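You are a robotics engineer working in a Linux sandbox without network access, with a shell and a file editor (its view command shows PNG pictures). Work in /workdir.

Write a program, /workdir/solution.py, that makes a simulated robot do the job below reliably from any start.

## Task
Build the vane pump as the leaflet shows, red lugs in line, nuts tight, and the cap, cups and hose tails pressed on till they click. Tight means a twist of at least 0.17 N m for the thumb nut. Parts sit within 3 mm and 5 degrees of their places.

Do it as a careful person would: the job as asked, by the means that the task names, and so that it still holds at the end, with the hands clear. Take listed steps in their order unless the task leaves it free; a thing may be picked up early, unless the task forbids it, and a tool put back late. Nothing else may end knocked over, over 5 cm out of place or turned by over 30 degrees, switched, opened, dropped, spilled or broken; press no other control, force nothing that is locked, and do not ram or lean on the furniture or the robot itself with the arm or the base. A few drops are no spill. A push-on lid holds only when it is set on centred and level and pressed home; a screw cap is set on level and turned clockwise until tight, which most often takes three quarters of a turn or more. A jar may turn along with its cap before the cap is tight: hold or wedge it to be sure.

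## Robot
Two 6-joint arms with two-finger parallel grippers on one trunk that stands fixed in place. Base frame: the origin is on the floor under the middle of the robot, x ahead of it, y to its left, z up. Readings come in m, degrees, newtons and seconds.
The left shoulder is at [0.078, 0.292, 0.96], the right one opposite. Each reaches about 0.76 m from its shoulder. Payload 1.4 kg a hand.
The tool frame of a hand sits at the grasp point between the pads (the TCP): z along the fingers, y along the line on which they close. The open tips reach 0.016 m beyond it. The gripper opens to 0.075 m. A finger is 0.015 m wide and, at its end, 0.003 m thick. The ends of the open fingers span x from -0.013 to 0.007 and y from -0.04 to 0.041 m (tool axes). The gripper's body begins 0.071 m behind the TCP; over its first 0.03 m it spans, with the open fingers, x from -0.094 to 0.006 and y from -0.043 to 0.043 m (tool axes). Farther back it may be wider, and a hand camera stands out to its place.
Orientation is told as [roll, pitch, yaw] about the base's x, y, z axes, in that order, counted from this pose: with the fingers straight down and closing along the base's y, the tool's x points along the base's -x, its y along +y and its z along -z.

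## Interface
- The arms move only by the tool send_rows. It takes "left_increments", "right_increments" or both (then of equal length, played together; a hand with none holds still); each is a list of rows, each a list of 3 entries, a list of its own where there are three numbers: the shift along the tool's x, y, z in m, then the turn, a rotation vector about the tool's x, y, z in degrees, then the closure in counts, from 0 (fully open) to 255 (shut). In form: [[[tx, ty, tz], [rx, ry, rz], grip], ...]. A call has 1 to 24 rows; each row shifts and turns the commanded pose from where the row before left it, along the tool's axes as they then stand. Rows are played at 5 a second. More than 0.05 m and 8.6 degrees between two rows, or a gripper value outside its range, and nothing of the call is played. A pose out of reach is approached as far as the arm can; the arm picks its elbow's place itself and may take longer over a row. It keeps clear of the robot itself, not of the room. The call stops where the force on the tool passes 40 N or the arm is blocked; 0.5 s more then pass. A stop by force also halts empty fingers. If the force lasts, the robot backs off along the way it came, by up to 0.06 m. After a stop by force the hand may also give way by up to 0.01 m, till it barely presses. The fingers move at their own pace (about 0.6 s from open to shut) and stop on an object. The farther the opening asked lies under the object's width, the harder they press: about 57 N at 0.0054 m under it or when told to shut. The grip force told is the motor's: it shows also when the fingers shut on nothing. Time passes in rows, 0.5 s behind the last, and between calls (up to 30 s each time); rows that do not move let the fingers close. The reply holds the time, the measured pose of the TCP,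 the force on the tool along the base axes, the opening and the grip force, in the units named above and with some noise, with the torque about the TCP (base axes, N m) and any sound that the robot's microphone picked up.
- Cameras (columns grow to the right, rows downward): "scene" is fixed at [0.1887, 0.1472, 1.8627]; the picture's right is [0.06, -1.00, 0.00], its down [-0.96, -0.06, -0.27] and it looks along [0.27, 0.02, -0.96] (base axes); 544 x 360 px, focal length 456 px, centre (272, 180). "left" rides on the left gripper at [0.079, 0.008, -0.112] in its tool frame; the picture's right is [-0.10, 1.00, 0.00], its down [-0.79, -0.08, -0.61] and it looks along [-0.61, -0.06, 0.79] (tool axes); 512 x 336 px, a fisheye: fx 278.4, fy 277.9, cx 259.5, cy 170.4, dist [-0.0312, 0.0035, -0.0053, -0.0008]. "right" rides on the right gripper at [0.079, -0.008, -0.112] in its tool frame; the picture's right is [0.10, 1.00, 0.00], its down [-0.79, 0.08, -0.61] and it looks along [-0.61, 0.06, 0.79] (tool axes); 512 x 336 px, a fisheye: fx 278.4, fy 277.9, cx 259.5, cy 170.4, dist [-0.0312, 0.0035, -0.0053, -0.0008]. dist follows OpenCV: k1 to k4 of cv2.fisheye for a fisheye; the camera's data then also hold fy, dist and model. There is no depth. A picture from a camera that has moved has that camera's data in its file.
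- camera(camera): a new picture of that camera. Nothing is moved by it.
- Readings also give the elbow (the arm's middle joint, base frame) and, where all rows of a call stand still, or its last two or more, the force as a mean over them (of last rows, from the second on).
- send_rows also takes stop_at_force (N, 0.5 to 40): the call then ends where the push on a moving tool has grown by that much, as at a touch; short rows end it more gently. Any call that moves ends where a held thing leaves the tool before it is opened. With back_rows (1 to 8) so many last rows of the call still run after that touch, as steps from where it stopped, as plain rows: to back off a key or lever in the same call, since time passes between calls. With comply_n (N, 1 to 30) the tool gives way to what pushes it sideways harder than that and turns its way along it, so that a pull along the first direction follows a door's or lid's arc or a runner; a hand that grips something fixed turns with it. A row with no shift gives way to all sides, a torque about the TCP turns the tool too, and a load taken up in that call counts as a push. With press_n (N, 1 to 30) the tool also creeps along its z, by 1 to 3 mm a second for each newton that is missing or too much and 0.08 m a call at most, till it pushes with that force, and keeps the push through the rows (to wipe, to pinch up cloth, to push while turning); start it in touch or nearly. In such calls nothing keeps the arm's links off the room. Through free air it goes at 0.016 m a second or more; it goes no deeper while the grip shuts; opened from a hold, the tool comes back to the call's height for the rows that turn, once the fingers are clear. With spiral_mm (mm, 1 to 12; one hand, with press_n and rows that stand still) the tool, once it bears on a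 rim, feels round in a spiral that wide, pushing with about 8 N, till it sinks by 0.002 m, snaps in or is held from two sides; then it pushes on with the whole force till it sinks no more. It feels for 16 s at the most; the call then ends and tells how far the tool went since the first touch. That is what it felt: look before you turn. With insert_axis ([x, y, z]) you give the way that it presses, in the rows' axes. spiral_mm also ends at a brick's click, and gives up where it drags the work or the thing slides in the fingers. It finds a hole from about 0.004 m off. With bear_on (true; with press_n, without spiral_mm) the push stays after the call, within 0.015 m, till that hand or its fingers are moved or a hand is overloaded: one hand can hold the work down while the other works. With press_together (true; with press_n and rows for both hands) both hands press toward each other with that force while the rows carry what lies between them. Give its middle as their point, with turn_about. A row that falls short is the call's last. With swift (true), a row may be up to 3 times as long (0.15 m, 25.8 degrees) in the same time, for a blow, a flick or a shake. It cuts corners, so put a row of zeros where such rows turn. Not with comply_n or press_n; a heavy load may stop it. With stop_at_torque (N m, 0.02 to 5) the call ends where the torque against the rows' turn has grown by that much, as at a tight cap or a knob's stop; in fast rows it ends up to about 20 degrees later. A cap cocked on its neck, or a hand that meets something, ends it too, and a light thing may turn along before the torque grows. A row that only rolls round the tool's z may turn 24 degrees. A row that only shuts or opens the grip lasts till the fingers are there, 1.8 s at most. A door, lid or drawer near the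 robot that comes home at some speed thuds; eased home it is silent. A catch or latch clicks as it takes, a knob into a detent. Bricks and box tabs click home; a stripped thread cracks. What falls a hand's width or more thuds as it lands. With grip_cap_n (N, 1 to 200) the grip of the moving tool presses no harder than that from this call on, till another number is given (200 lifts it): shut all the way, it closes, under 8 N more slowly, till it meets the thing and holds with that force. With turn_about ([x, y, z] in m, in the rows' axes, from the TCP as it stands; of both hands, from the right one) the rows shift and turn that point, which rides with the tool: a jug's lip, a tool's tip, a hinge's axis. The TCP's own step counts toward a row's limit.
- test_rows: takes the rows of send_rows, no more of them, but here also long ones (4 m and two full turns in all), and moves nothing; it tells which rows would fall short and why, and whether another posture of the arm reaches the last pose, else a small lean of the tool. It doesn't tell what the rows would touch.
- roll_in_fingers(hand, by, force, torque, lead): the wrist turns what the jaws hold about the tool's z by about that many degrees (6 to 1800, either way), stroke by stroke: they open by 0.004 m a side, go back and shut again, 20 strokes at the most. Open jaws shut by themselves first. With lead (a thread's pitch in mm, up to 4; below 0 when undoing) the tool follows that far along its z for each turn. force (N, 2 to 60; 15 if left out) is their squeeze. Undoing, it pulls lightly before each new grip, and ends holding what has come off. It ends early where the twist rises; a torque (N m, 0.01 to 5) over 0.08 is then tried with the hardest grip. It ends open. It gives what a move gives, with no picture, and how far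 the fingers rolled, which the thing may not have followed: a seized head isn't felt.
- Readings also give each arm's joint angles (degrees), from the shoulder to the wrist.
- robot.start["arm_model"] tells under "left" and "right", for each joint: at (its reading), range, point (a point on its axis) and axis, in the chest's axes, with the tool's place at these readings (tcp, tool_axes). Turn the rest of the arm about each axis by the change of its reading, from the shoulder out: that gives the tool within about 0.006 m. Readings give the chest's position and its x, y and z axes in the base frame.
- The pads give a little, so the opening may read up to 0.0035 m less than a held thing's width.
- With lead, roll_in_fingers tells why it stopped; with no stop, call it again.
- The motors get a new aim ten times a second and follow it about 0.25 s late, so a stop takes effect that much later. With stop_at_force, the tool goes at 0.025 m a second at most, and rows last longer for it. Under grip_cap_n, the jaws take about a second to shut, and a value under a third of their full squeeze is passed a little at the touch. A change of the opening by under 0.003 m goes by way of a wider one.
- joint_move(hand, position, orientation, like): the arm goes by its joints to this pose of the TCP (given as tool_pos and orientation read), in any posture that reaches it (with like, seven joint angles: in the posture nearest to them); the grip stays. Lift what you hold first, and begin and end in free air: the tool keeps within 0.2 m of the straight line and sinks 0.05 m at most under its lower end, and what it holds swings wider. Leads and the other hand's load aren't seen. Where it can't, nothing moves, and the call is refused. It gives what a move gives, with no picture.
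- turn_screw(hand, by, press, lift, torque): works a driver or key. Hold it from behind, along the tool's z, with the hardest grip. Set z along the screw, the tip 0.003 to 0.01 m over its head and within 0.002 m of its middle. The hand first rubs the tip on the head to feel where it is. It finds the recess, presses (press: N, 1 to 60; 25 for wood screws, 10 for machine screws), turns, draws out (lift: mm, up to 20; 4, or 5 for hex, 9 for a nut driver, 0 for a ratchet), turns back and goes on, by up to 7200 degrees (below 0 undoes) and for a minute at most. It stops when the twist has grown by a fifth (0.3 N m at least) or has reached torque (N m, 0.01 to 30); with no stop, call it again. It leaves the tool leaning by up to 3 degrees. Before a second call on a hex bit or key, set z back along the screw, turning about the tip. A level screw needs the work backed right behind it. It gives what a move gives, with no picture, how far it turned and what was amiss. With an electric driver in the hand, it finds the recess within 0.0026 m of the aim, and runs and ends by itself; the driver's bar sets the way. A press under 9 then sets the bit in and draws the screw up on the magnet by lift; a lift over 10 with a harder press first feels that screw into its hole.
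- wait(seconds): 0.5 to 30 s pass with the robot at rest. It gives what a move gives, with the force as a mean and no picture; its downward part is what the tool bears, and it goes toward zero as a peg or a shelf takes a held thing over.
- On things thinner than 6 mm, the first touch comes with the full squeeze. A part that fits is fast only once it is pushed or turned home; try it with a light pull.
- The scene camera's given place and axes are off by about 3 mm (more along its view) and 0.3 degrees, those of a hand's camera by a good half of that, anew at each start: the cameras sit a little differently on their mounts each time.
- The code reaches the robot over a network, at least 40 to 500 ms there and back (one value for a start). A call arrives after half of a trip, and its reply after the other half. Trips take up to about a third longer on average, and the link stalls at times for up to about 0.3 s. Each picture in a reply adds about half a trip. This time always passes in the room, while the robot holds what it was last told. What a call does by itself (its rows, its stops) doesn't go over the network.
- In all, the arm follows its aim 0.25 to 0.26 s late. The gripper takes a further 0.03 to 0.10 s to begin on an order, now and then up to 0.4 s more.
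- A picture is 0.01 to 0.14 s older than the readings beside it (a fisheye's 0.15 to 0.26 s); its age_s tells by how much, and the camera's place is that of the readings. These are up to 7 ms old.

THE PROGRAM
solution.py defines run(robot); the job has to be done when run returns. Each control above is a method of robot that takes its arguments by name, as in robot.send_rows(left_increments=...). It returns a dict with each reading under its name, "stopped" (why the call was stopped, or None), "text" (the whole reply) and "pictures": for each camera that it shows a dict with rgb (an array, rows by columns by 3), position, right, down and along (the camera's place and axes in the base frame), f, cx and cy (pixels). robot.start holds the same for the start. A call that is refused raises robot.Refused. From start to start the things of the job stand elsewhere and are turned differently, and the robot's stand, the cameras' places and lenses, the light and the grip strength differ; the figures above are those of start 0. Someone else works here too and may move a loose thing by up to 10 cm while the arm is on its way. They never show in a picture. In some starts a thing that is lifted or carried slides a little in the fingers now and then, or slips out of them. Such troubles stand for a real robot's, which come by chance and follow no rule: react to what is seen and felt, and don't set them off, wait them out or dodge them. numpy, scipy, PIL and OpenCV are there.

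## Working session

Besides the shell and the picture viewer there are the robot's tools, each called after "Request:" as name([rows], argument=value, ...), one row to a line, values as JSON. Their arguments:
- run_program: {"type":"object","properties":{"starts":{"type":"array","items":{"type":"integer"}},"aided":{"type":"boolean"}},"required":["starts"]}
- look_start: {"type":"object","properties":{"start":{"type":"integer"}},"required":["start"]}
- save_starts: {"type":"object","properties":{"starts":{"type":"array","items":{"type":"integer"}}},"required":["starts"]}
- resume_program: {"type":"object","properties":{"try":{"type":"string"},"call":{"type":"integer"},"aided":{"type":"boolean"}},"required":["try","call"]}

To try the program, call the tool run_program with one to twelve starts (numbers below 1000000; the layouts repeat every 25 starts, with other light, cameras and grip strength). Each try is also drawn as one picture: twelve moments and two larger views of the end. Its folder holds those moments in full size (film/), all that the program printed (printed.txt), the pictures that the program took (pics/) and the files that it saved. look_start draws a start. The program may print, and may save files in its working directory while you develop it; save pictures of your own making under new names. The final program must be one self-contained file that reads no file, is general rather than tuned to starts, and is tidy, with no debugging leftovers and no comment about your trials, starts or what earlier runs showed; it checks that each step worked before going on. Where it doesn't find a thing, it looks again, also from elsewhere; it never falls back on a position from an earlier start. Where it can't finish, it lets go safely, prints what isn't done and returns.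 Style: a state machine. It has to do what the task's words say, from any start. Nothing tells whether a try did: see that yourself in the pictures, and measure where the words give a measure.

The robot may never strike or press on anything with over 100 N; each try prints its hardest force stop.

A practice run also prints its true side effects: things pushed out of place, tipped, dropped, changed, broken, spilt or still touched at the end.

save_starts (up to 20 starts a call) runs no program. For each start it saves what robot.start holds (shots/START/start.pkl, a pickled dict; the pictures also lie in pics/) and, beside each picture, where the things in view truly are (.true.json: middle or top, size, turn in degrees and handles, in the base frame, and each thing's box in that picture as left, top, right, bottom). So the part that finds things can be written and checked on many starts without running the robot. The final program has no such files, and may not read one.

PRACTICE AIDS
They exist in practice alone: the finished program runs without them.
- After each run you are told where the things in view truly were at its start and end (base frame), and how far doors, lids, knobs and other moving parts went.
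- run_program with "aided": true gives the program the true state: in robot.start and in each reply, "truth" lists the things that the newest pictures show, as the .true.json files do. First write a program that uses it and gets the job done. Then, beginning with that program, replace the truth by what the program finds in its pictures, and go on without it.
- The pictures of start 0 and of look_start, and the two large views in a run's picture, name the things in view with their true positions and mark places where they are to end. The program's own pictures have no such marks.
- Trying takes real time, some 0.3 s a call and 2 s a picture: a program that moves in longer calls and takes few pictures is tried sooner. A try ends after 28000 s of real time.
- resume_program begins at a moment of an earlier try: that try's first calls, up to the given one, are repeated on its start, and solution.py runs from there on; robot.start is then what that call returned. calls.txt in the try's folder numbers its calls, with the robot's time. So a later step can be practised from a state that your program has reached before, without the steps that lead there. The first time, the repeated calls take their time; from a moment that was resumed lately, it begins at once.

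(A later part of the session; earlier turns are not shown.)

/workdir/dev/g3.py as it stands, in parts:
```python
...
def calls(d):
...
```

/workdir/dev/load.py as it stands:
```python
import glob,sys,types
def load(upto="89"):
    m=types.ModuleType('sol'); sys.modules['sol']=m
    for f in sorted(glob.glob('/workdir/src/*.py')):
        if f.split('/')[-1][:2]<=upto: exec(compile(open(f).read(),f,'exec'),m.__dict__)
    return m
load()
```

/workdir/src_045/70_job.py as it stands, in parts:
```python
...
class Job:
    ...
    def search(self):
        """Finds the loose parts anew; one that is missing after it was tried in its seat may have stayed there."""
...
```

```bash
cd /workdir && for s in 47 37 41; do echo == $s; grep -E "spanner|stroke" runs/045_start$s/log.txt | awk '/spanner/{print; n=0; next} {n++; if (n%4==1) print}' | cut -c1-150 | head -28; done
```

```text
== 47
   spanner 1.8 lean 40 40..-80
   stroke 40..-80 [ 0.9 -1.2  4.4] [ 2.1 -0.1  1.2] lag 0.9 tq 0.06 [-4.3  1.3  0.5] w 20.7 32 turned 0
   stroke 40..-80 [ 0.6 -0.7  3.4] [ 2.2 -1.5  6.2] lag 0.4 tq 0.03 [ 3.  -0.7  1.5] w 20.7 33 turned 478
   stroke 40..-80 [-0.9  0.4  1. ] [ 2.4 -0.2  1.7] lag 0.8 tq 0.08 [ 1.9 -0.1 -0.4] w 20.7 32 turned 956
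   stroke 40..-80 [ 0.1  0.3 -0.6] [ 2.2 -0.9 -0.1] lag 0.6 tq 0.07 [-6.   1.3 -0.3] w 20.9 33 turned 1433
   stroke 40..-80 [-0.1 -0.   3. ] [ 2.1 -0.6 -2.1] lag 0.7 tq 0.05 [-4.6  1.2  0. ] w 20.7 34 turned 1910
   spanner 2.4 lean 55 90..0
   stroke 90..0 [-0.3 -0.4  5.7] [1.6 0.1 1.4] lag 0.9 tq 0.10 [ 0.4 -4.3 -1.1] w 20.7 33 turned 0
   stroke 90..0 [-0.1  0.5  3.3] [ 0.8  0.3 -2.3] lag 0.5 tq 0.11 [-3.  -4.6  0.3] w 20.7 33 turned 357
   stroke 90..0 [-0.6  0.6 -0.9] [-0.   0.1 -6.8] lag 0.7 tq 0.06 [-1.  -2.9 -0.3] w 20.9 33 turned 715
   stroke 90..0 [ -5.4 -13.3  -3.9] [-7.2 -4.3 -7.6] lag 0.6 tq 0.04 [-7.4 -7.2  2.1] w 20.9 30 turned 1072
   stroke 90..0 [0.3 2.4 6.3] [ 4.6 -4.6  0.8] lag -0.2 tq 0.04 [-1.7 -4.5  0.4] w 20.7 33 turned 1432
   stroke 90..0 [0.6 1.9 7.4] [ 5.  -4.5 -2.1] lag 0.0 tq 0.05 [ 0.1 -3.  -0.5] w 20.7 33 turned 1793
   stroke 90..0 [-0.1  0.5  4.7] [1.  1.5 1.9] lag 83.1 tq 0.02 [6.1 2.9 1.1] w 20.7 33 turned 2154
== 37
   spanner 1.3 lean 20 50..-90
   stroke 50..-90 [ 0.8 -0.   3.2] [ 1.  -2.3  0.2] lag 0.3 tq 0.03 [-1.5  0.4 -0.1] w 20.6 31 turned 0
   stroke 50..-90 [ 0.9 -0.   2. ] [ 0.9 -2.9 -2. ] lag 0.3 tq 0.02 [-4.2  1.2 -1.1] w 20.9 32 turned 559
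   stroke 50..-90 [0.  0.8 0.8] [ 0.9 -3.   0.7] lag 0.2 tq 0.06 [-2.  -1.2  0.1] w 20.6 31 turned 1119
   stroke 50..-90 [0.2 0.8 0.8] [ 0.8 -2.9  0.4] lag 0.1 tq 0.03 [-2.5 -0.5  0.2] w 20.9 31 turned 1679
   stroke -12..-28 [-2.1  0.9 -4.4] [ 0.   0.1 -2. ] lag 2.0 tq 0.25 [ 3.7 -2.2  0.2] w 20.6 43 turned 2116
   spanner 1.1 lean 15 50..-90
   stroke 50..-90 [ 0.1 -1.2  0.8] [-0.1 -1.7  1.1] lag 0.3 tq 0.09 [-1.7  1.4  0.3] w 20.6 31 turned 0
   stroke 50..-90 [-1.3 -0.5  0.5] [-0.1 -1.3  0.5] lag 0.4 tq 0.10 [-4.5  1.1  1. ] w 20.6 30 turned 559
   stroke 50..-90 [-0.7 -0.2  0.7] [-0.1 -0.9  0.3] lag 0.4 tq 0.04 [-2.8  1.   0.4] w 20.6 31 turned 1117
   stroke 50..-90 [-0.8 -0.1 -0.2] [ 0.2 -2.   0.4] lag 0.1 tq 0.05 [-3.9  0.1 -0.3] w 20.9 32 turned 1677
   stroke -12..-28 [ 0.5  0.4 -3.7] [ 0.3 -0.4 -0.9] lag 2.1 tq 0.29 [-0.6  0.3  0.8] w 20.6 43 turned 2112
   spanner 1.6 lean 30 100..-10
   stroke 100..-10 [0.2 0.3 3.3] [1.7 0.2 3.2] lag 0.5 tq 0.08 [-4.8 -5.   0. ] w 20.6 30 turned 0
   stroke 100..-10 [ 0.3 -1.2 -0.6] [-0.1  0.8 -1.8] lag 0.2 tq 0.07 [-2.7 -3.8 -0.8] w 20.6 30 turned 438
   stroke 100..-10 [ 0.4 -0.3 -2.2] [ 0.6  1.2 -5.5] lag -0.1 tq 0.08 [-2.9 -5.  -1. ] w 20.9 32 turned 877
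   stroke 100..-10 [0.1 0.2 0.2] [0.9 1.  0.1] lag 0.5 tq 0.04 [-1.2 -2.4  0.6] w 20.9 31 turned 1316
   stroke 100..-10 [ 0.2 -0.6 -0.1] [ 0.   1.  -0.3] lag 0.8 tq 0.01 [-2.6 -2.5  0.1] w 20.6 30 turned 1754
   stroke 53..37 [-1.7  0.4 -3.8] [ 0.1  1.  -0.5] lag 1.8 tq 0.39 [4.3 2.7 0.1] w 20.6 43 turned 2111
== 41
   spanner 1.9 lean 50 70..-30
   stroke 70..-30 [ 1.  -0.4  5.9] [ 1.6 -2.6 -1.8] lag 0.2 tq 0.09 [-2.8 -5.  -1.4] w 20.8 28 turned 0
   stroke 70..-30 [0.2 0.3 1.5] [ 2.6 -3.   2.4] lag -0.5 tq 0.08 [-2.7 -3.8 -0.8] w 20.5 28 turned 399
   stroke 70..-30 [-0.2  0.2  1.3] [ 1.9 -2.7  2.3] lag -0.3 tq 0.05 [ 0.6 -0.3  0.6] w 20.5 30 turned 800
   stroke 70..-30 [ 0.8 -0.9 -0. ] [ 2.2 -2.8  1. ] lag -0.3 tq 0.04 [ 1.3  0.1 -0.3] w 20.8 29 turned 1200
   stroke 70..-30 [ 1.4 -1.   0.9] [ 1.6 -2.5  0.7] lag -0.4 tq 0.02 [-3.1 -2.6  0.2] w 20.8 29 turned 1602
   stroke 70..-30 [-0.3 -0.5 -0.1] [ 1.5 -2.6  0.2] lag -0.0 tq 0.08 [-1.4 -3.   0.5] w 20.8 29 turned 2002
   spanner 1.6 lean 30 85..-25
   stroke 85..-25 [2.  0.6 4.6] [-0.1  0.9  1.1] lag 0.3 tq 0.08 [-2.5 -2.4  0.6] w 20.8 29 turned 0
   stroke 85..-25 [0.4 0.2 1. ] [-0.2  0.9 -2.3] lag 0.3 tq -0.00 [-2.7 -2.9 -0.2] w 20.8 30 turned 438
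   stroke 85..-25 [-0.7  0.8  0.4] [0.9 0.2 0.8] lag 0.5 tq 0.03 [ 0.6 -0.2 -0.2] w 20.8 29 turned 876
   stroke 85..-25 [-0.   0.3  1.7] [0.3 0.4 0.8] lag 0.5 tq 0.04 [-2.1 -1.9  0.5] w 20.8 29 turned 1314
   stroke 85..-25 [0.6 0.2 1.5] [-0.2  0.7  1.4] lag 0.4 tq 0.09 [-2.7 -3.3 -0.3] w 20.8 28 turned 1752
   stroke 38..22 [-0.   1.6 -3.2] [-1.9  0.6 -2.5] lag 1.9 tq 0.29 [-4.5 -3.6  0. ] w 20.8 51 turned 2113
   spanner 1.3 lean 25 95..-45
   stroke 95..-45 [1.4 0.  4.7] [ 2.9 -2.7 -0.8] lag -0.1 tq 0.01 [-3.6 -3.1 -0.9] w 20.8 29 turned 0
   stroke 95..-45 [ 0.5 -2.6  0.1] [ 1.2 -0.7 -0.6] lag 0.0 tq 0.07 [-5.  -3.7 -0.7] w 20.8 29 turned 560
   stroke 95..-45 [-0.6 -0.9  0.8] [ 2.4 -2.1  0.9] lag 0.1 tq 0.03 [ 2.9  1.  -0.2] w 20.5 29 turned 1120
   stroke 95..-45 [ 0.6 -0.5 -0.1] [ 2.7 -2.2 -0.8] lag -0.1 tq 0.04 [ 0.5 -0.1 -0.2] w 20.8 29 turned 1680
   stroke 33..17 [-0.4 -1.  -4.3] [ 0.3 -0.8 -2.8] lag 1.8 tq 0.34 [ 3.6  0.5 -0.2] w 20.8 51 turned 2116
```

```bash
cd /workdir && awk '/spanner 2.4/{f=1} f{print; n++} n>42{exit}' runs/045_start47/log.txt | cut -c1-150; grep -n "SCREW" runs/045_start47/log.txt
```

```text
   spanner 2.4 lean 55 90..0
     settle [-0.5 -0.3  0.7]
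   stroke 90..0 [-0.3 -0.4  5.7] [1.6 0.1 1.4] lag 0.9 tq 0.10 [ 0.4 -4.3 -1.1] w 20.7 33 turned 0
     settle [ 0.1 -0.1  1.4]
   stroke 90..0 [0.5 1.6 7.4] [1.6 0.  1.4] lag 0.8 tq 0.10 [ 0.8 -1.7 -0.1] w 20.7 33 turned 89
   stroke 90..0 [0.4 1.1 0.9] [ 0.6  0.2 -6.4] lag 0.7 tq 0.06 [-0.1 -2.6 -0.8] w 20.7 33 turned 178
     settle [-0.5 -0.7  1.3]
   stroke 90..0 [0.6 2.1 7.8] [0.8 0.1 1.6] lag 0.4 tq 0.08 [-3.1 -5.3  0.8] w 20.7 33 turned 268
     settle [-0.2 -0.9  0.5]
   stroke 90..0 [-0.1  0.5  3.3] [ 0.8  0.3 -2.3] lag 0.5 tq 0.11 [-3.  -4.6  0.3] w 20.7 33 turned 357
     settle [-1.7  0.3 -1.4]
   stroke 90..0 [-0.8  0.7 -3. ] [1.1 0.3 3.4] lag 0.7 tq 0.05 [-1.9 -1.8  0.2] w 20.7 33 turned 447
   stroke 90..0 [-0.6 -0.3  0.9] [ 0.9 -0.   0.7] lag 0.5 tq 0.06 [-2.3 -4.3  0.3] w 20.7 32 turned 536
   stroke 90..0 [-0.7  0.5  0.9] [ 1.9 -0.   0.5] lag 0.6 tq 0.06 [-1.8 -4.5 -0.1] w 20.7 33 turned 625
   stroke 90..0 [-0.6  0.6 -0.9] [-0.   0.1 -6.8] lag 0.7 tq 0.06 [-1.  -2.9 -0.3] w 20.9 33 turned 715
     settle [-0.6  0.4 -2.3]
   stroke 90..0 [0.2 2.2 5.3] [ 1.9  0.3 -3. ] lag 0.6 tq 0.03 [ 1.3  0.  -0.2] w 20.7 33 turned 804
     settle [-0.3  0.3 -1.2]
   stroke 90..0 [-1.   0.1 -5. ] [ 0.6  0.1 -1.7] lag 0.7 tq 0.08 [-1.2 -3.1 -0.4] w 20.7 32 turned 893
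     settle [-0.5 -0.7  1.5]
   stroke 90..0 [-0.8  1.   3.9] [ 1.5 -0.3  1.2] lag 0.4 tq 0.06 [-3.7 -6.   0.7] w 20.7 33 turned 983
     settle [ -5.2 -12.8  -3.7]
     settle [ -5.1 -12.3  -3.4]
   stroke 90..0 [ -5.4 -13.3  -3.9] [-7.2 -4.3 -7.6] lag 0.6 tq 0.04 [-7.4 -7.2  2.1] w 20.9 30 turned 1072
     settle [-1.7  3.2 -9.5]
     settle [-0.5  3.4  0.8]
   stroke 90..0 [ 0.9  6.2 -1.3] [ 8.8 -4.4  0.1] lag -0.2 tq 0.08 [ 1.1 -3.7  0.5] w 20.2 33 turned 1162
     settle [-0.3  2.9  2.8]
     settle [-2.1  0.1 -5.5]
   stroke 90..0 [0.1 3.9 5.7] [ 3.6 -4.5 -6.9] lag 0.3 tq 0.09 [ 1.9 -2.5 -1. ] w 20.7 32 turned 1252
     settle [-1.5 -0.6 -6.5]
     settle [-0.5  0.  -1.1]
   stroke 90..0 [-1.8  0.9 -2.8] [ 4.6 -4.4 -0.6] lag -0.4 tq 0.06 [-1.9 -5.3  0.7] w 20.7 33 turned 1342
     settle [-1.5  0.9 -1.9]
     settle [-1.1 -0.2  0.2]
   stroke 90..0 [0.3 2.4 6.3] [ 4.6 -4.6  0.8] lag -0.2 tq 0.04 [-1.7 -4.5  0.4] w 20.7 33 turned 1432
   stroke 90..0 [-1.   0.1  2.2] [ 4.6 -4.6  2.2] lag -0.5 tq 0.08 [-1.9 -4.3  0.4] w 20.7 32 turned 1522
   stroke 90..0 [-0.9  1.   0.9] [ 6.2 -4.5  1.3] lag -0.4 tq 0.09 [ 2.5  0.1 -0.1] w 20.7 33 turned 1613
   stroke 90..0 [-1.1  1.  -0. ] [ 6.4 -4.6  0. ] lag -0.3 tq 0.05 [-0.9 -4.7  0.1] w 20.7 33 turned 1703
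     settle [-1.7  0.2 -5.7]
     settle [-0.7  0.  -2. ]
   stroke 90..0 [0.6 1.9 7.4] [ 5.  -4.5 -2.1] lag 0.0 tq 0.05 [ 0.1 -3.  -0.5] w 20.7 33 turned 1793
     settle [-1.7  0.6 -3.6]
389:# SCREW t 592.8 call 351 cpu 72 rss 197
467:# SCREW t 906.0 call 471 cpu 86 rss 197
```

```bash
cd /workdir/dev && cat g3.py | head -20; cat > t.py <<'EOF'
from g3 import calls
import re
C=calls('/workdir/runs/045_start47')
for n in range(352,408):
    c=C[n]; t=c['text']; g=lambda k:(re.search(k+r': (.*)',t) or [0,''])[1]
    side='left' if 'left' in c['args'] else 'right'
    extra=[l[:110] for l in t.splitlines() if not l.startswith(('left','right','chest','time'))]
    print(n,c['name'][:5],re.sub(r"'(left|right)_increments'|'position.*",'',c['args'])[:30],g('time'),g(side+'_tool_pos'),g(side+'_joint angles'),g(side+'_wrist_force'),extra[1:])
EOF
python t.py
```

```text
import load; from sol import *
import re,json,glob,sys
np.set_printoptions(linewidth=220,suppress=True,precision=1)
def calls(d):
    out={}
    for blk in re.split(r'(?m)^(?=\d+ [a-z_]+ \{)',open(d+'/trace.txt').read())[1:]:
        n,name=blk.split()[:2]; c=dict(name=name,head=blk.splitlines()[0],text=blk)
        for side in SIGN:
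            m=re.search(side+r'_tool_pos: (\[.*\])',blk)
            if m:
                R=Rotation.from_euler('xyz',eval(re.search(side+r'_orientation: (\[.*\])',blk)[1]),degrees=True).as_matrix()
                c[side]=pose(eval(m[1]),R@FINGERS_DOWN); c['t']=float(re.search(r'time: (\S+)',blk)[1])
                c[side+'q']=np.delete(eval(re.search(side+r'_joint angles: (\[.*\])',blk)[1]),2)
                c[side+'f']=np.array(eval(re.search(side+r'_wrist_force: (\[.*\])',blk)[1]))
        out[int(n)]=c
    return out
if __name__=='__main__':
  A=[]
  for d in sorted(glob.glob('/workdir/runs/%s'%sys.argv[1])):
    C=calls(d)Traceback (most recent call last):
  File "/workdir/dev/t.py", line 6, in <module>
    side='left' if 'left' in c['args'] else 'right'
                             ~^^^^^^^^
KeyError: 'args'
```

```bash
cd /workdir/dev && sed -i "s/c\['args'\]/c['head']/g" t.py && sed -i "s/\[:30\]/[14:44]/" t.py && python t.py | cut -c1-230
```

```text
352 send_ {: 3} 594.1 [0.5877, 0.0949, 0.8688] [18.0, 44.1, 0.0, 75.9, 20.5, 73.8, -19.9] [5.2, -2.1, 0.1] []
353 send_ {: 15} 597.8 [0.5894, 0.0864, 0.8717] [28.9, 61.7, 0.0, 39.9, 58.0, 127.0, 63.8] [-0.7, 1.4, -0.7] []
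354 joint  {'hand': 'left',  598.6 [0.5889, 0.0866, 0.8702] [28.9, 61.8, 0.0, 40.1, 58.0, 127.0, 63.8] [-3.2, 3.5, 0.2] []
355 send_ {: 3} 599.9 [0.5865, 0.0879, 0.8662] [28.9, 61.8, 0.0, 40.7, 57.9, 127.0, 63.7] [-2.4, 2.1, -0.6] []
356 send_ {: 17, 'grip_cap_n': 32} 604.4 [0.5919, 0.0961, 0.8662] [14.4, 59.0, 0.0, 46.4, 52.0, 54.8, -57.8] [-4.3, 1.3, 0.5] []
357 send_ {: 20} 609.6 [0.5886, 0.0874, 0.8689] [28.9, 61.5, 0.0, 41.0, 57.3, 127.2, 63.6] [-4.6, 4.3, -0.4] []
358 send_ {: 17, 'grip_cap_n': 32} 614.1 [0.592, 0.0948, 0.8677] [14.4, 59.2, 0.0, 45.8, 52.3, 54.6, -57.9] [-4.0, 0.9, 0.0] []
359 send_ {: 19} 619.6 [0.5893, 0.0861, 0.8702] [29.0, 62.4, 0.0, 38.8, 58.8, 127.2, 64.0] [-3.8, 2.6, -0.7] []
360 joint  {'hand': 'left',  620.5 [0.5894, 0.0863, 0.8703] [28.9, 62.5, 0.0, 38.7, 58.8, 127.2, 64.0] [-3.6, 1.2, 0.5] []
361 send_ {: 3} 621.7 [0.5871, 0.0883, 0.864] [28.9, 62.1, 0.0, 40.7, 57.8, 127.3, 63.9] [4.7, -2.9, 0.7] []
362 send_ {: 3} 623.0 [0.5883, 0.0881, 0.8631] [28.9, 62.2, 0.0, 40.8, 57.3, 127.3, 63.6] [3.9, -2.8, -0.7] []
363 send_ {: 17, 'grip_cap_n': 32} 628.2 [0.5922, 0.0964, 0.8644] [14.3, 59.6, 0.0, 45.6, 52.6, 54.7, -58.4] [0.9, -0.4, 0.0] []
364 send_ {: 20} 633.1 [0.5893, 0.0872, 0.8691] [28.8, 61.8, 0.0, 40.4, 57.5, 127.1, 63.5] [-5.5, 4.8, -0.9] []
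365 joint  {'hand': 'left',  634.0 [0.5894, 0.087, 0.8694] [28.9, 61.8, 0.0, 40.2, 57.6, 127.1, 63.5] [-1.1, -0.6, 0.2] []
366 send_ {: 3} 635.2 [0.5893, 0.087, 0.8692] [28.9, 61.8, 0.0, 40.2, 57.6, 127.1, 63.5] [-0.7, 0.3, -0.5] []
367 send_ {: 3} 636.5 [0.5877, 0.0877, 0.8623] [28.9, 62.1, 0.0, 41.2, 57.1, 127.2, 63.9] [-3.5, 3.6, 0.8] []
368 send_ {: 17, 'grip_cap_n': 32} 640.9 [0.5923, 0.0962, 0.8612] [14.4, 60.3, 0.0, 44.9, 53.0, 54.7, -58.7] [-8.3, -0.2, -2.7] []
369 send_ {: 20} 646.4 [0.5892, 0.0868, 0.8692] [28.9, 62.3, 0.0, 39.3, 58.4, 127.3, 63.9] [-4.5, 2.6, 0.1] []
370 joint  {'hand': 'left',  647.2 [0.5893, 0.0869, 0.8692] [28.9, 62.3, 0.0, 39.3, 58.4, 127.3, 63.9] [-2.5, 2.0, -0.3] []
371 send_ {: 3} 648.5 [0.5868, 0.0888, 0.8617] [28.9, 61.7, 0.0, 42.0, 56.8, 127.3, 63.9] [4.1, -3.4, -0.7] []
372 send_ {: 3} 649.8 [0.5913, 0.0855, 0.8754] [28.9, 62.4, 0.0, 37.9, 59.1, 127.3, 63.9] [-2.8, 1.4, 1.3] []
373 send_ {: 17, 'grip_cap_n': 32} 654.2 [0.592, 0.0947, 0.8699] [14.3, 59.2, 0.0, 45.4, 52.7, 54.0, -58.1] [3.0, -0.7, 1.5] []
374 send_ {: 20} 658.9 [0.5893, 0.0876, 0.8666] [28.7, 62.2, 0.0, 40.1, 57.8, 126.9, 63.9] [-4.9, 2.7, -0.5] []
375 send_ {: 17, 'grip_cap_n': 32} 663.3 [0.5922, 0.0947, 0.864] [14.4, 59.7, 0.0, 45.5, 52.4, 54.3, -58.5] [-7.7, 1.6, 0.7] []
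376 send_ {: 19} 667.8 [0.5877, 0.0879, 0.8635] [28.8, 61.7, 0.0, 41.7, 56.8, 127.1, 63.8] [-4.4, 4.0, -1.4] []
377 send_ {: 17, 'grip_cap_n': 32} 672.3 [0.5922, 0.0955, 0.8617] [14.3, 59.7, 0.0, 46.0, 52.0, 54.5, -58.1] [-4.0, -0.2, -0.7] []
378 send_ {: 20} 677.6 [0.5882, 0.0879, 0.8641] [28.9, 62.1, 0.0, 40.8, 57.3, 127.3, 63.8] [-1.4, 1.9, -0.4] []
379 send_ {: 17, 'grip_cap_n': 32} 682.0 [0.5925, 0.0953, 0.8594] [14.4, 60.0, 0.0, 46.0, 51.8, 54.7, -58.2] [0.6, -1.0, -0.1] []
380 send_ {: 19} 686.5 [0.5876, 0.0879, 0.8654] [28.9, 61.5, 0.0, 41.6, 57.0, 127.3, 63.8] [-4.9, 3.4, -0.5] []
381 send_ {: 17, 'grip_cap_n': 32} 691.0 [0.5922, 0.096, 0.864] [14.3, 59.3, 0.0, 46.3, 51.8, 54.4, -57.8] [1.9, -0.1, -0.4] []
382 send_ {: 19} 695.4 [0.5873, 0.0874, 0.8635] [29.0, 61.5, 0.0, 42.2, 56.4, 127.5, 63.6] [-4.8, 3.5, -0.5] []
383 send_ {: 17, 'grip_cap_n': 32} 699.9 [0.5921, 0.0961, 0.8616] [14.4, 59.5, 0.0, 46.4, 51.7, 54.9, -58.1] [-2.0, 1.3, 0.6] []
384 send_ {: 20} 704.8 [0.5881, 0.0872, 0.8629] [29.0, 61.9, 0.0, 41.4, 56.7, 127.3, 63.7] [-3.8, 2.4, 0.0] []
385 send_ {: 17, 'grip_cap_n': 32} 709.5 [0.5921, 0.0959, 0.858] [14.5, 59.4, 0.0, 47.3, 50.8, 55.1, -58.1] [-4.2, -0.5, -0.2] []
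386 send_ {: 19} 714.5 [0.589, 0.0864, 0.8648] [28.9, 61.8, 0.0, 41.2, 56.7, 127.2, 63.8] [-2.2, 2.0, 0.0] []
387 send_ {: 17, 'grip_cap_n': 32} 719.0 [0.5919, 0.0956, 0.8623] [14.4, 59.1, 0.0, 47.1, 51.1, 54.8, -57.7] [-3.7, 0.4, 0.0] []
388 send_ {: 20} 724.1 [0.5886, 0.0878, 0.8625] [28.9, 61.7, 0.0, 42.0, 56.3, 127.4, 63.6] [-5.0, 3.6, -0.3] []
389 send_ {: 17, 'grip_cap_n': 32} 728.6 [0.5921, 0.0953, 0.8609] [14.5, 59.6, 0.0, 46.3, 51.8, 55.0, -58.1] [-6.0, 1.3, -0.3] []
390 send_ {: 19} 733.7 [0.5889, 0.0874, 0.8623] [28.9, 62.2, 0.0, 40.9, 57.0, 127.2, 63.9] [-4.9, 3.9, -0.4] []
391 send_ {: 17, 'grip_cap_n': 32, 'stop 740.9 [0.5922, 0.0949, 0.8608] [14.5, 59.4, 0.0, 46.9, 51.1, 54.8, -57.7] [-5.1, 0.5, 0.1] []
392 send_ {: 19} 746.0 [0.5893, 0.0872, 0.8631] [28.9, 62.5, 0.0, 40.2, 57.5, 127.2, 63.9] [-3.6, 2.3, -0.4] []
393 send_ {: 17, 'grip_cap_n': 32, 'stop 752.5 [0.5916, 0.0936, 0.8613] [14.5, 59.2, 0.0, 47.2, 50.8, 54.4, -57.8] [1.8, -0.8, 0.3] []
394 send_ {: 19} 757.2 [0.5888, 0.0869, 0.8585] [28.9, 62.7, 0.0, 40.8, 56.9, 127.2, 64.0] [1.7, -0.4, -1.7] []
395 joint  {'hand': 'left',  758.0 [0.5881, 0.0871, 0.8568] [28.9, 62.8, 0.0, 41.0, 56.9, 127.2, 64.0] [-2.5, 1.8, 0.0] []
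396 send_ {: 3} 759.2 [0.5867, 0.0883, 0.8584] [28.9, 62.7, 0.0, 40.8, 57.5, 127.4, 64.0] [3.8, -2.2, -0.5] []
397 send_ {: 3} 760.5 [0.5894, 0.0874, 0.8621] [28.9, 62.1, 0.0, 41.3, 56.5, 127.4, 63.5] [-1.4, 0.7, -0.6] []
398 send_ {: 17, 'grip_cap_n': 32, 'stop 766.6 [0.5922, 0.0947, 0.8656] [14.4, 59.1, 0.0, 46.4, 51.7, 54.6, -57.7] [-4.8, 0.7, -0.4] []
399 send_ {: 19} 771.8 [0.5884, 0.0875, 0.8648] [28.9, 61.7, 0.0, 41.4, 56.8, 127.2, 63.8] [-6.7, 3.7, -1.1] []
400 joint  {'hand': 'left',  772.6 [0.5885, 0.0874, 0.8651] [28.9, 61.7, 0.0, 41.4, 56.9, 127.2, 63.8] [-0.9, 0.4, 0.5] []
401 send_ {: 3} 773.9 [0.5898, 0.087, 0.8641] [28.8, 62.1, 0.0, 40.8, 56.9, 127.2, 63.8] [-4.2, 3.3, 0.0] []
402 send_ {: 3} 775.1 [0.5895, 0.087, 0.8632] [28.9, 62.2, 0.0, 40.9, 56.8, 127.3, 63.8] [3.6, -1.1, 0.8] []
403 send_ {: 17, 'grip_cap_n': 32, 'stop 782.0 [0.592, 0.0955, 0.8575] [14.5, 59.5, 0.0, 47.4, 50.6, 54.9, -57.9] [-4.6, 1.2, 0.0] []
404 send_ {: 19} 787.0 [0.5879, 0.0876, 0.8628] [28.9, 61.5, 0.0, 42.3, 56.2, 127.3, 63.7] [-3.6, 3.3, -0.4] []
405 send_ {: 17, 'grip_cap_n': 32, 'stop 792.3 [0.59, 0.0937, 0.8638] [17.0, 46.0, 0.0, 73.7, 22.1, 68.7, -26.7] [2.6, -1.0, 2.3] ['stopped in row 13 (left hand): the torque grew by the amount asked; the commanded pose is now the 
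406 joint  {'hand': 'left',  793.1 [0.5899, 0.0938, 0.8638] [17.0, 46.0, 0.0, 73.8, 22.0, 68.6, -26.8] [2.1, -0.2, 1.4] []
407 send_ {: 9} 795.8 [0.5849, 0.0929, 0.8596] [23.1, 42.9, 0.0, 80.9, 14.5, 97.9, 9.4] [-1.5, 0.1, 0.4] []
```

```bash
cd /workdir/dev && sed -i "s/range(352,408)/range(505,530)/" t.py && python t.py | cut -c1-260
```

```text
505 send_ {: 16} 1004.0 [0.5287, 0.1246, 0.85] [33.7, 72.7, 0.0, 30.3, 40.2, 47.0, -39.4] [4.4, 3.7, 0.6] []
506 joint  {'hand': 'right',  1004.9 [0.5287, 0.1245, 0.8498] [33.7, 72.7, 0.0, 30.4, 40.2, 47.0, -39.4] [4.6, 3.5, 1.2] []
507 send_ {: 3} 1006.1 [0.5294, 0.1248, 0.8538] [33.7, 73.3, 0.0, 28.0, 41.8, 47.1, -39.4] [-1.5, -1.0, -1.3] []
508 send_ {: 14, 'grip_cap_n': 32} 1010.0 [0.5278, 0.1296, 0.853] [50.1, 64.7, 0.0, 46.4, 26.9, 128.3, 35.3] [-1.2, -3.1, -0.4] []
509 send_ {: 16} 1014.1 [0.5289, 0.1255, 0.8586] [33.8, 71.3, 0.0, 31.5, 39.6, 47.1, -38.9] [3.6, 3.1, 1.2] []
510 joint  {'hand': 'right',  1015.0 [0.5289, 0.1254, 0.8584] [33.8, 71.3, 0.0, 31.5, 39.6, 47.1, -38.9] [3.2, 3.2, 0.8] []
511 send_ {: 3} 1016.2 [0.5292, 0.1238, 0.8562] [33.6, 71.8, 0.0, 30.7, 40.3, 46.8, -39.3] [-2.2, -1.4, -0.1] []
512 send_ {: 14, 'grip_cap_n': 32} 1020.0 [0.5287, 0.1292, 0.8557] [50.1, 65.1, 0.0, 45.1, 27.9, 128.8, 35.4] [-3.7, -6.0, 0.7] []
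513 send_ {: 16} 1024.5 [0.5243, 0.1111, 0.8506] [34.1, 71.0, 0.0, 30.8, 43.2, 55.3, -22.7] [0.0, 8.0, 6.3] []
514 joint  {'hand': 'right',  1025.4 [0.5244, 0.1112, 0.8506] [34.1, 71.1, 0.0, 30.6, 43.3, 55.3, -22.9] [-2.8, 6.1, 5.9] []
515 send_ {: 9} 1027.8 [0.5245, 0.1116, 0.8509] [33.8, 71.7, 0.0, 29.6, 43.7, 54.3, -22.7] [-3.7, 5.1, 6.1] []
516 send_ {: 9} 1030.3 [0.5246, 0.1121, 0.8512] [33.8, 72.3, 0.0, 28.4, 44.3, 53.9, -22.8] [-5.7, 3.4, 5.9] []
517 send_ {: 14, 'grip_cap_n': 32} 1034.2 [0.5198, 0.125, 0.8466] [50.2, 65.4, 0.0, 44.7, 31.4, 127.9, 36.2] [-7.4, -7.2, 2.1] []
518 send_ {: 16} 1038.2 [0.5307, 0.1308, 0.853] [33.7, 74.8, 0.0, 26.4, 40.6, 45.2, -39.1] [3.3, 2.6, 1.5] []
519 joint  {'hand': 'right',  1039.1 [0.5287, 0.1296, 0.8459] [33.7, 74.7, 0.0, 28.0, 39.9, 45.2, -39.1] [1.5, 1.7, 0.0] []
520 send_ {: 3} 1040.3 [0.528, 0.1278, 0.8448] [33.6, 73.5, 0.0, 30.6, 38.6, 45.2, -39.3] [0.1, 0.5, -0.6] []
521 send_ {: 4} 1041.8 [0.5292, 0.128, 0.8551] [33.6, 73.5, 0.0, 28.2, 40.7, 45.5, -39.3] [2.2, 2.2, 0.3] []
522 send_ {: 14, 'grip_cap_n': 32} 1045.9 [0.5361, 0.1252, 0.8541] [49.3, 65.1, 0.0, 45.7, 26.4, 128.6, 35.3] [1.1, -3.7, 0.5] []
523 send_ {: 16} 1049.9 [0.5299, 0.1285, 0.8597] [33.7, 71.7, 0.0, 31.0, 38.9, 46.2, -39.1] [1.9, 1.4, 1.2] []
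524 joint  {'hand': 'right',  1050.8 [0.5299, 0.1283, 0.8589] [33.7, 71.9, 0.0, 30.6, 39.2, 46.2, -39.1] [-1.8, -0.5, 0.7] []
525 send_ {: 3} 1052.0 [0.5294, 0.1274, 0.8568] [33.7, 72.2, 0.0, 30.5, 39.5, 46.2, -39.3] [-3.1, -0.8, 1.1] []
526 send_ {: 3} 1053.2 [0.5276, 0.1246, 0.8485] [33.6, 72.2, 0.0, 31.8, 39.1, 46.2, -39.5] [0.7, 0.7, -0.3] []
527 send_ {: 14, 'grip_cap_n': 32} 1057.1 [0.5307, 0.125, 0.8468] [49.5, 65.5, 0.0, 45.7, 27.6, 128.0, 35.5] [1.9, -2.5, -1.0] []
528 send_ {: 16} 1061.2 [0.5279, 0.1254, 0.8509] [33.7, 72.9, 0.0, 29.6, 40.7, 46.7, -39.2] [3.6, 2.4, 0.6] []
529 joint  {'hand': 'right',  1062.0 [0.5279, 0.1254, 0.8508] [33.7, 72.9, 0.0, 29.6, 40.7, 46.7, -39.2] [2.7, 2.9, 0.8] []
```

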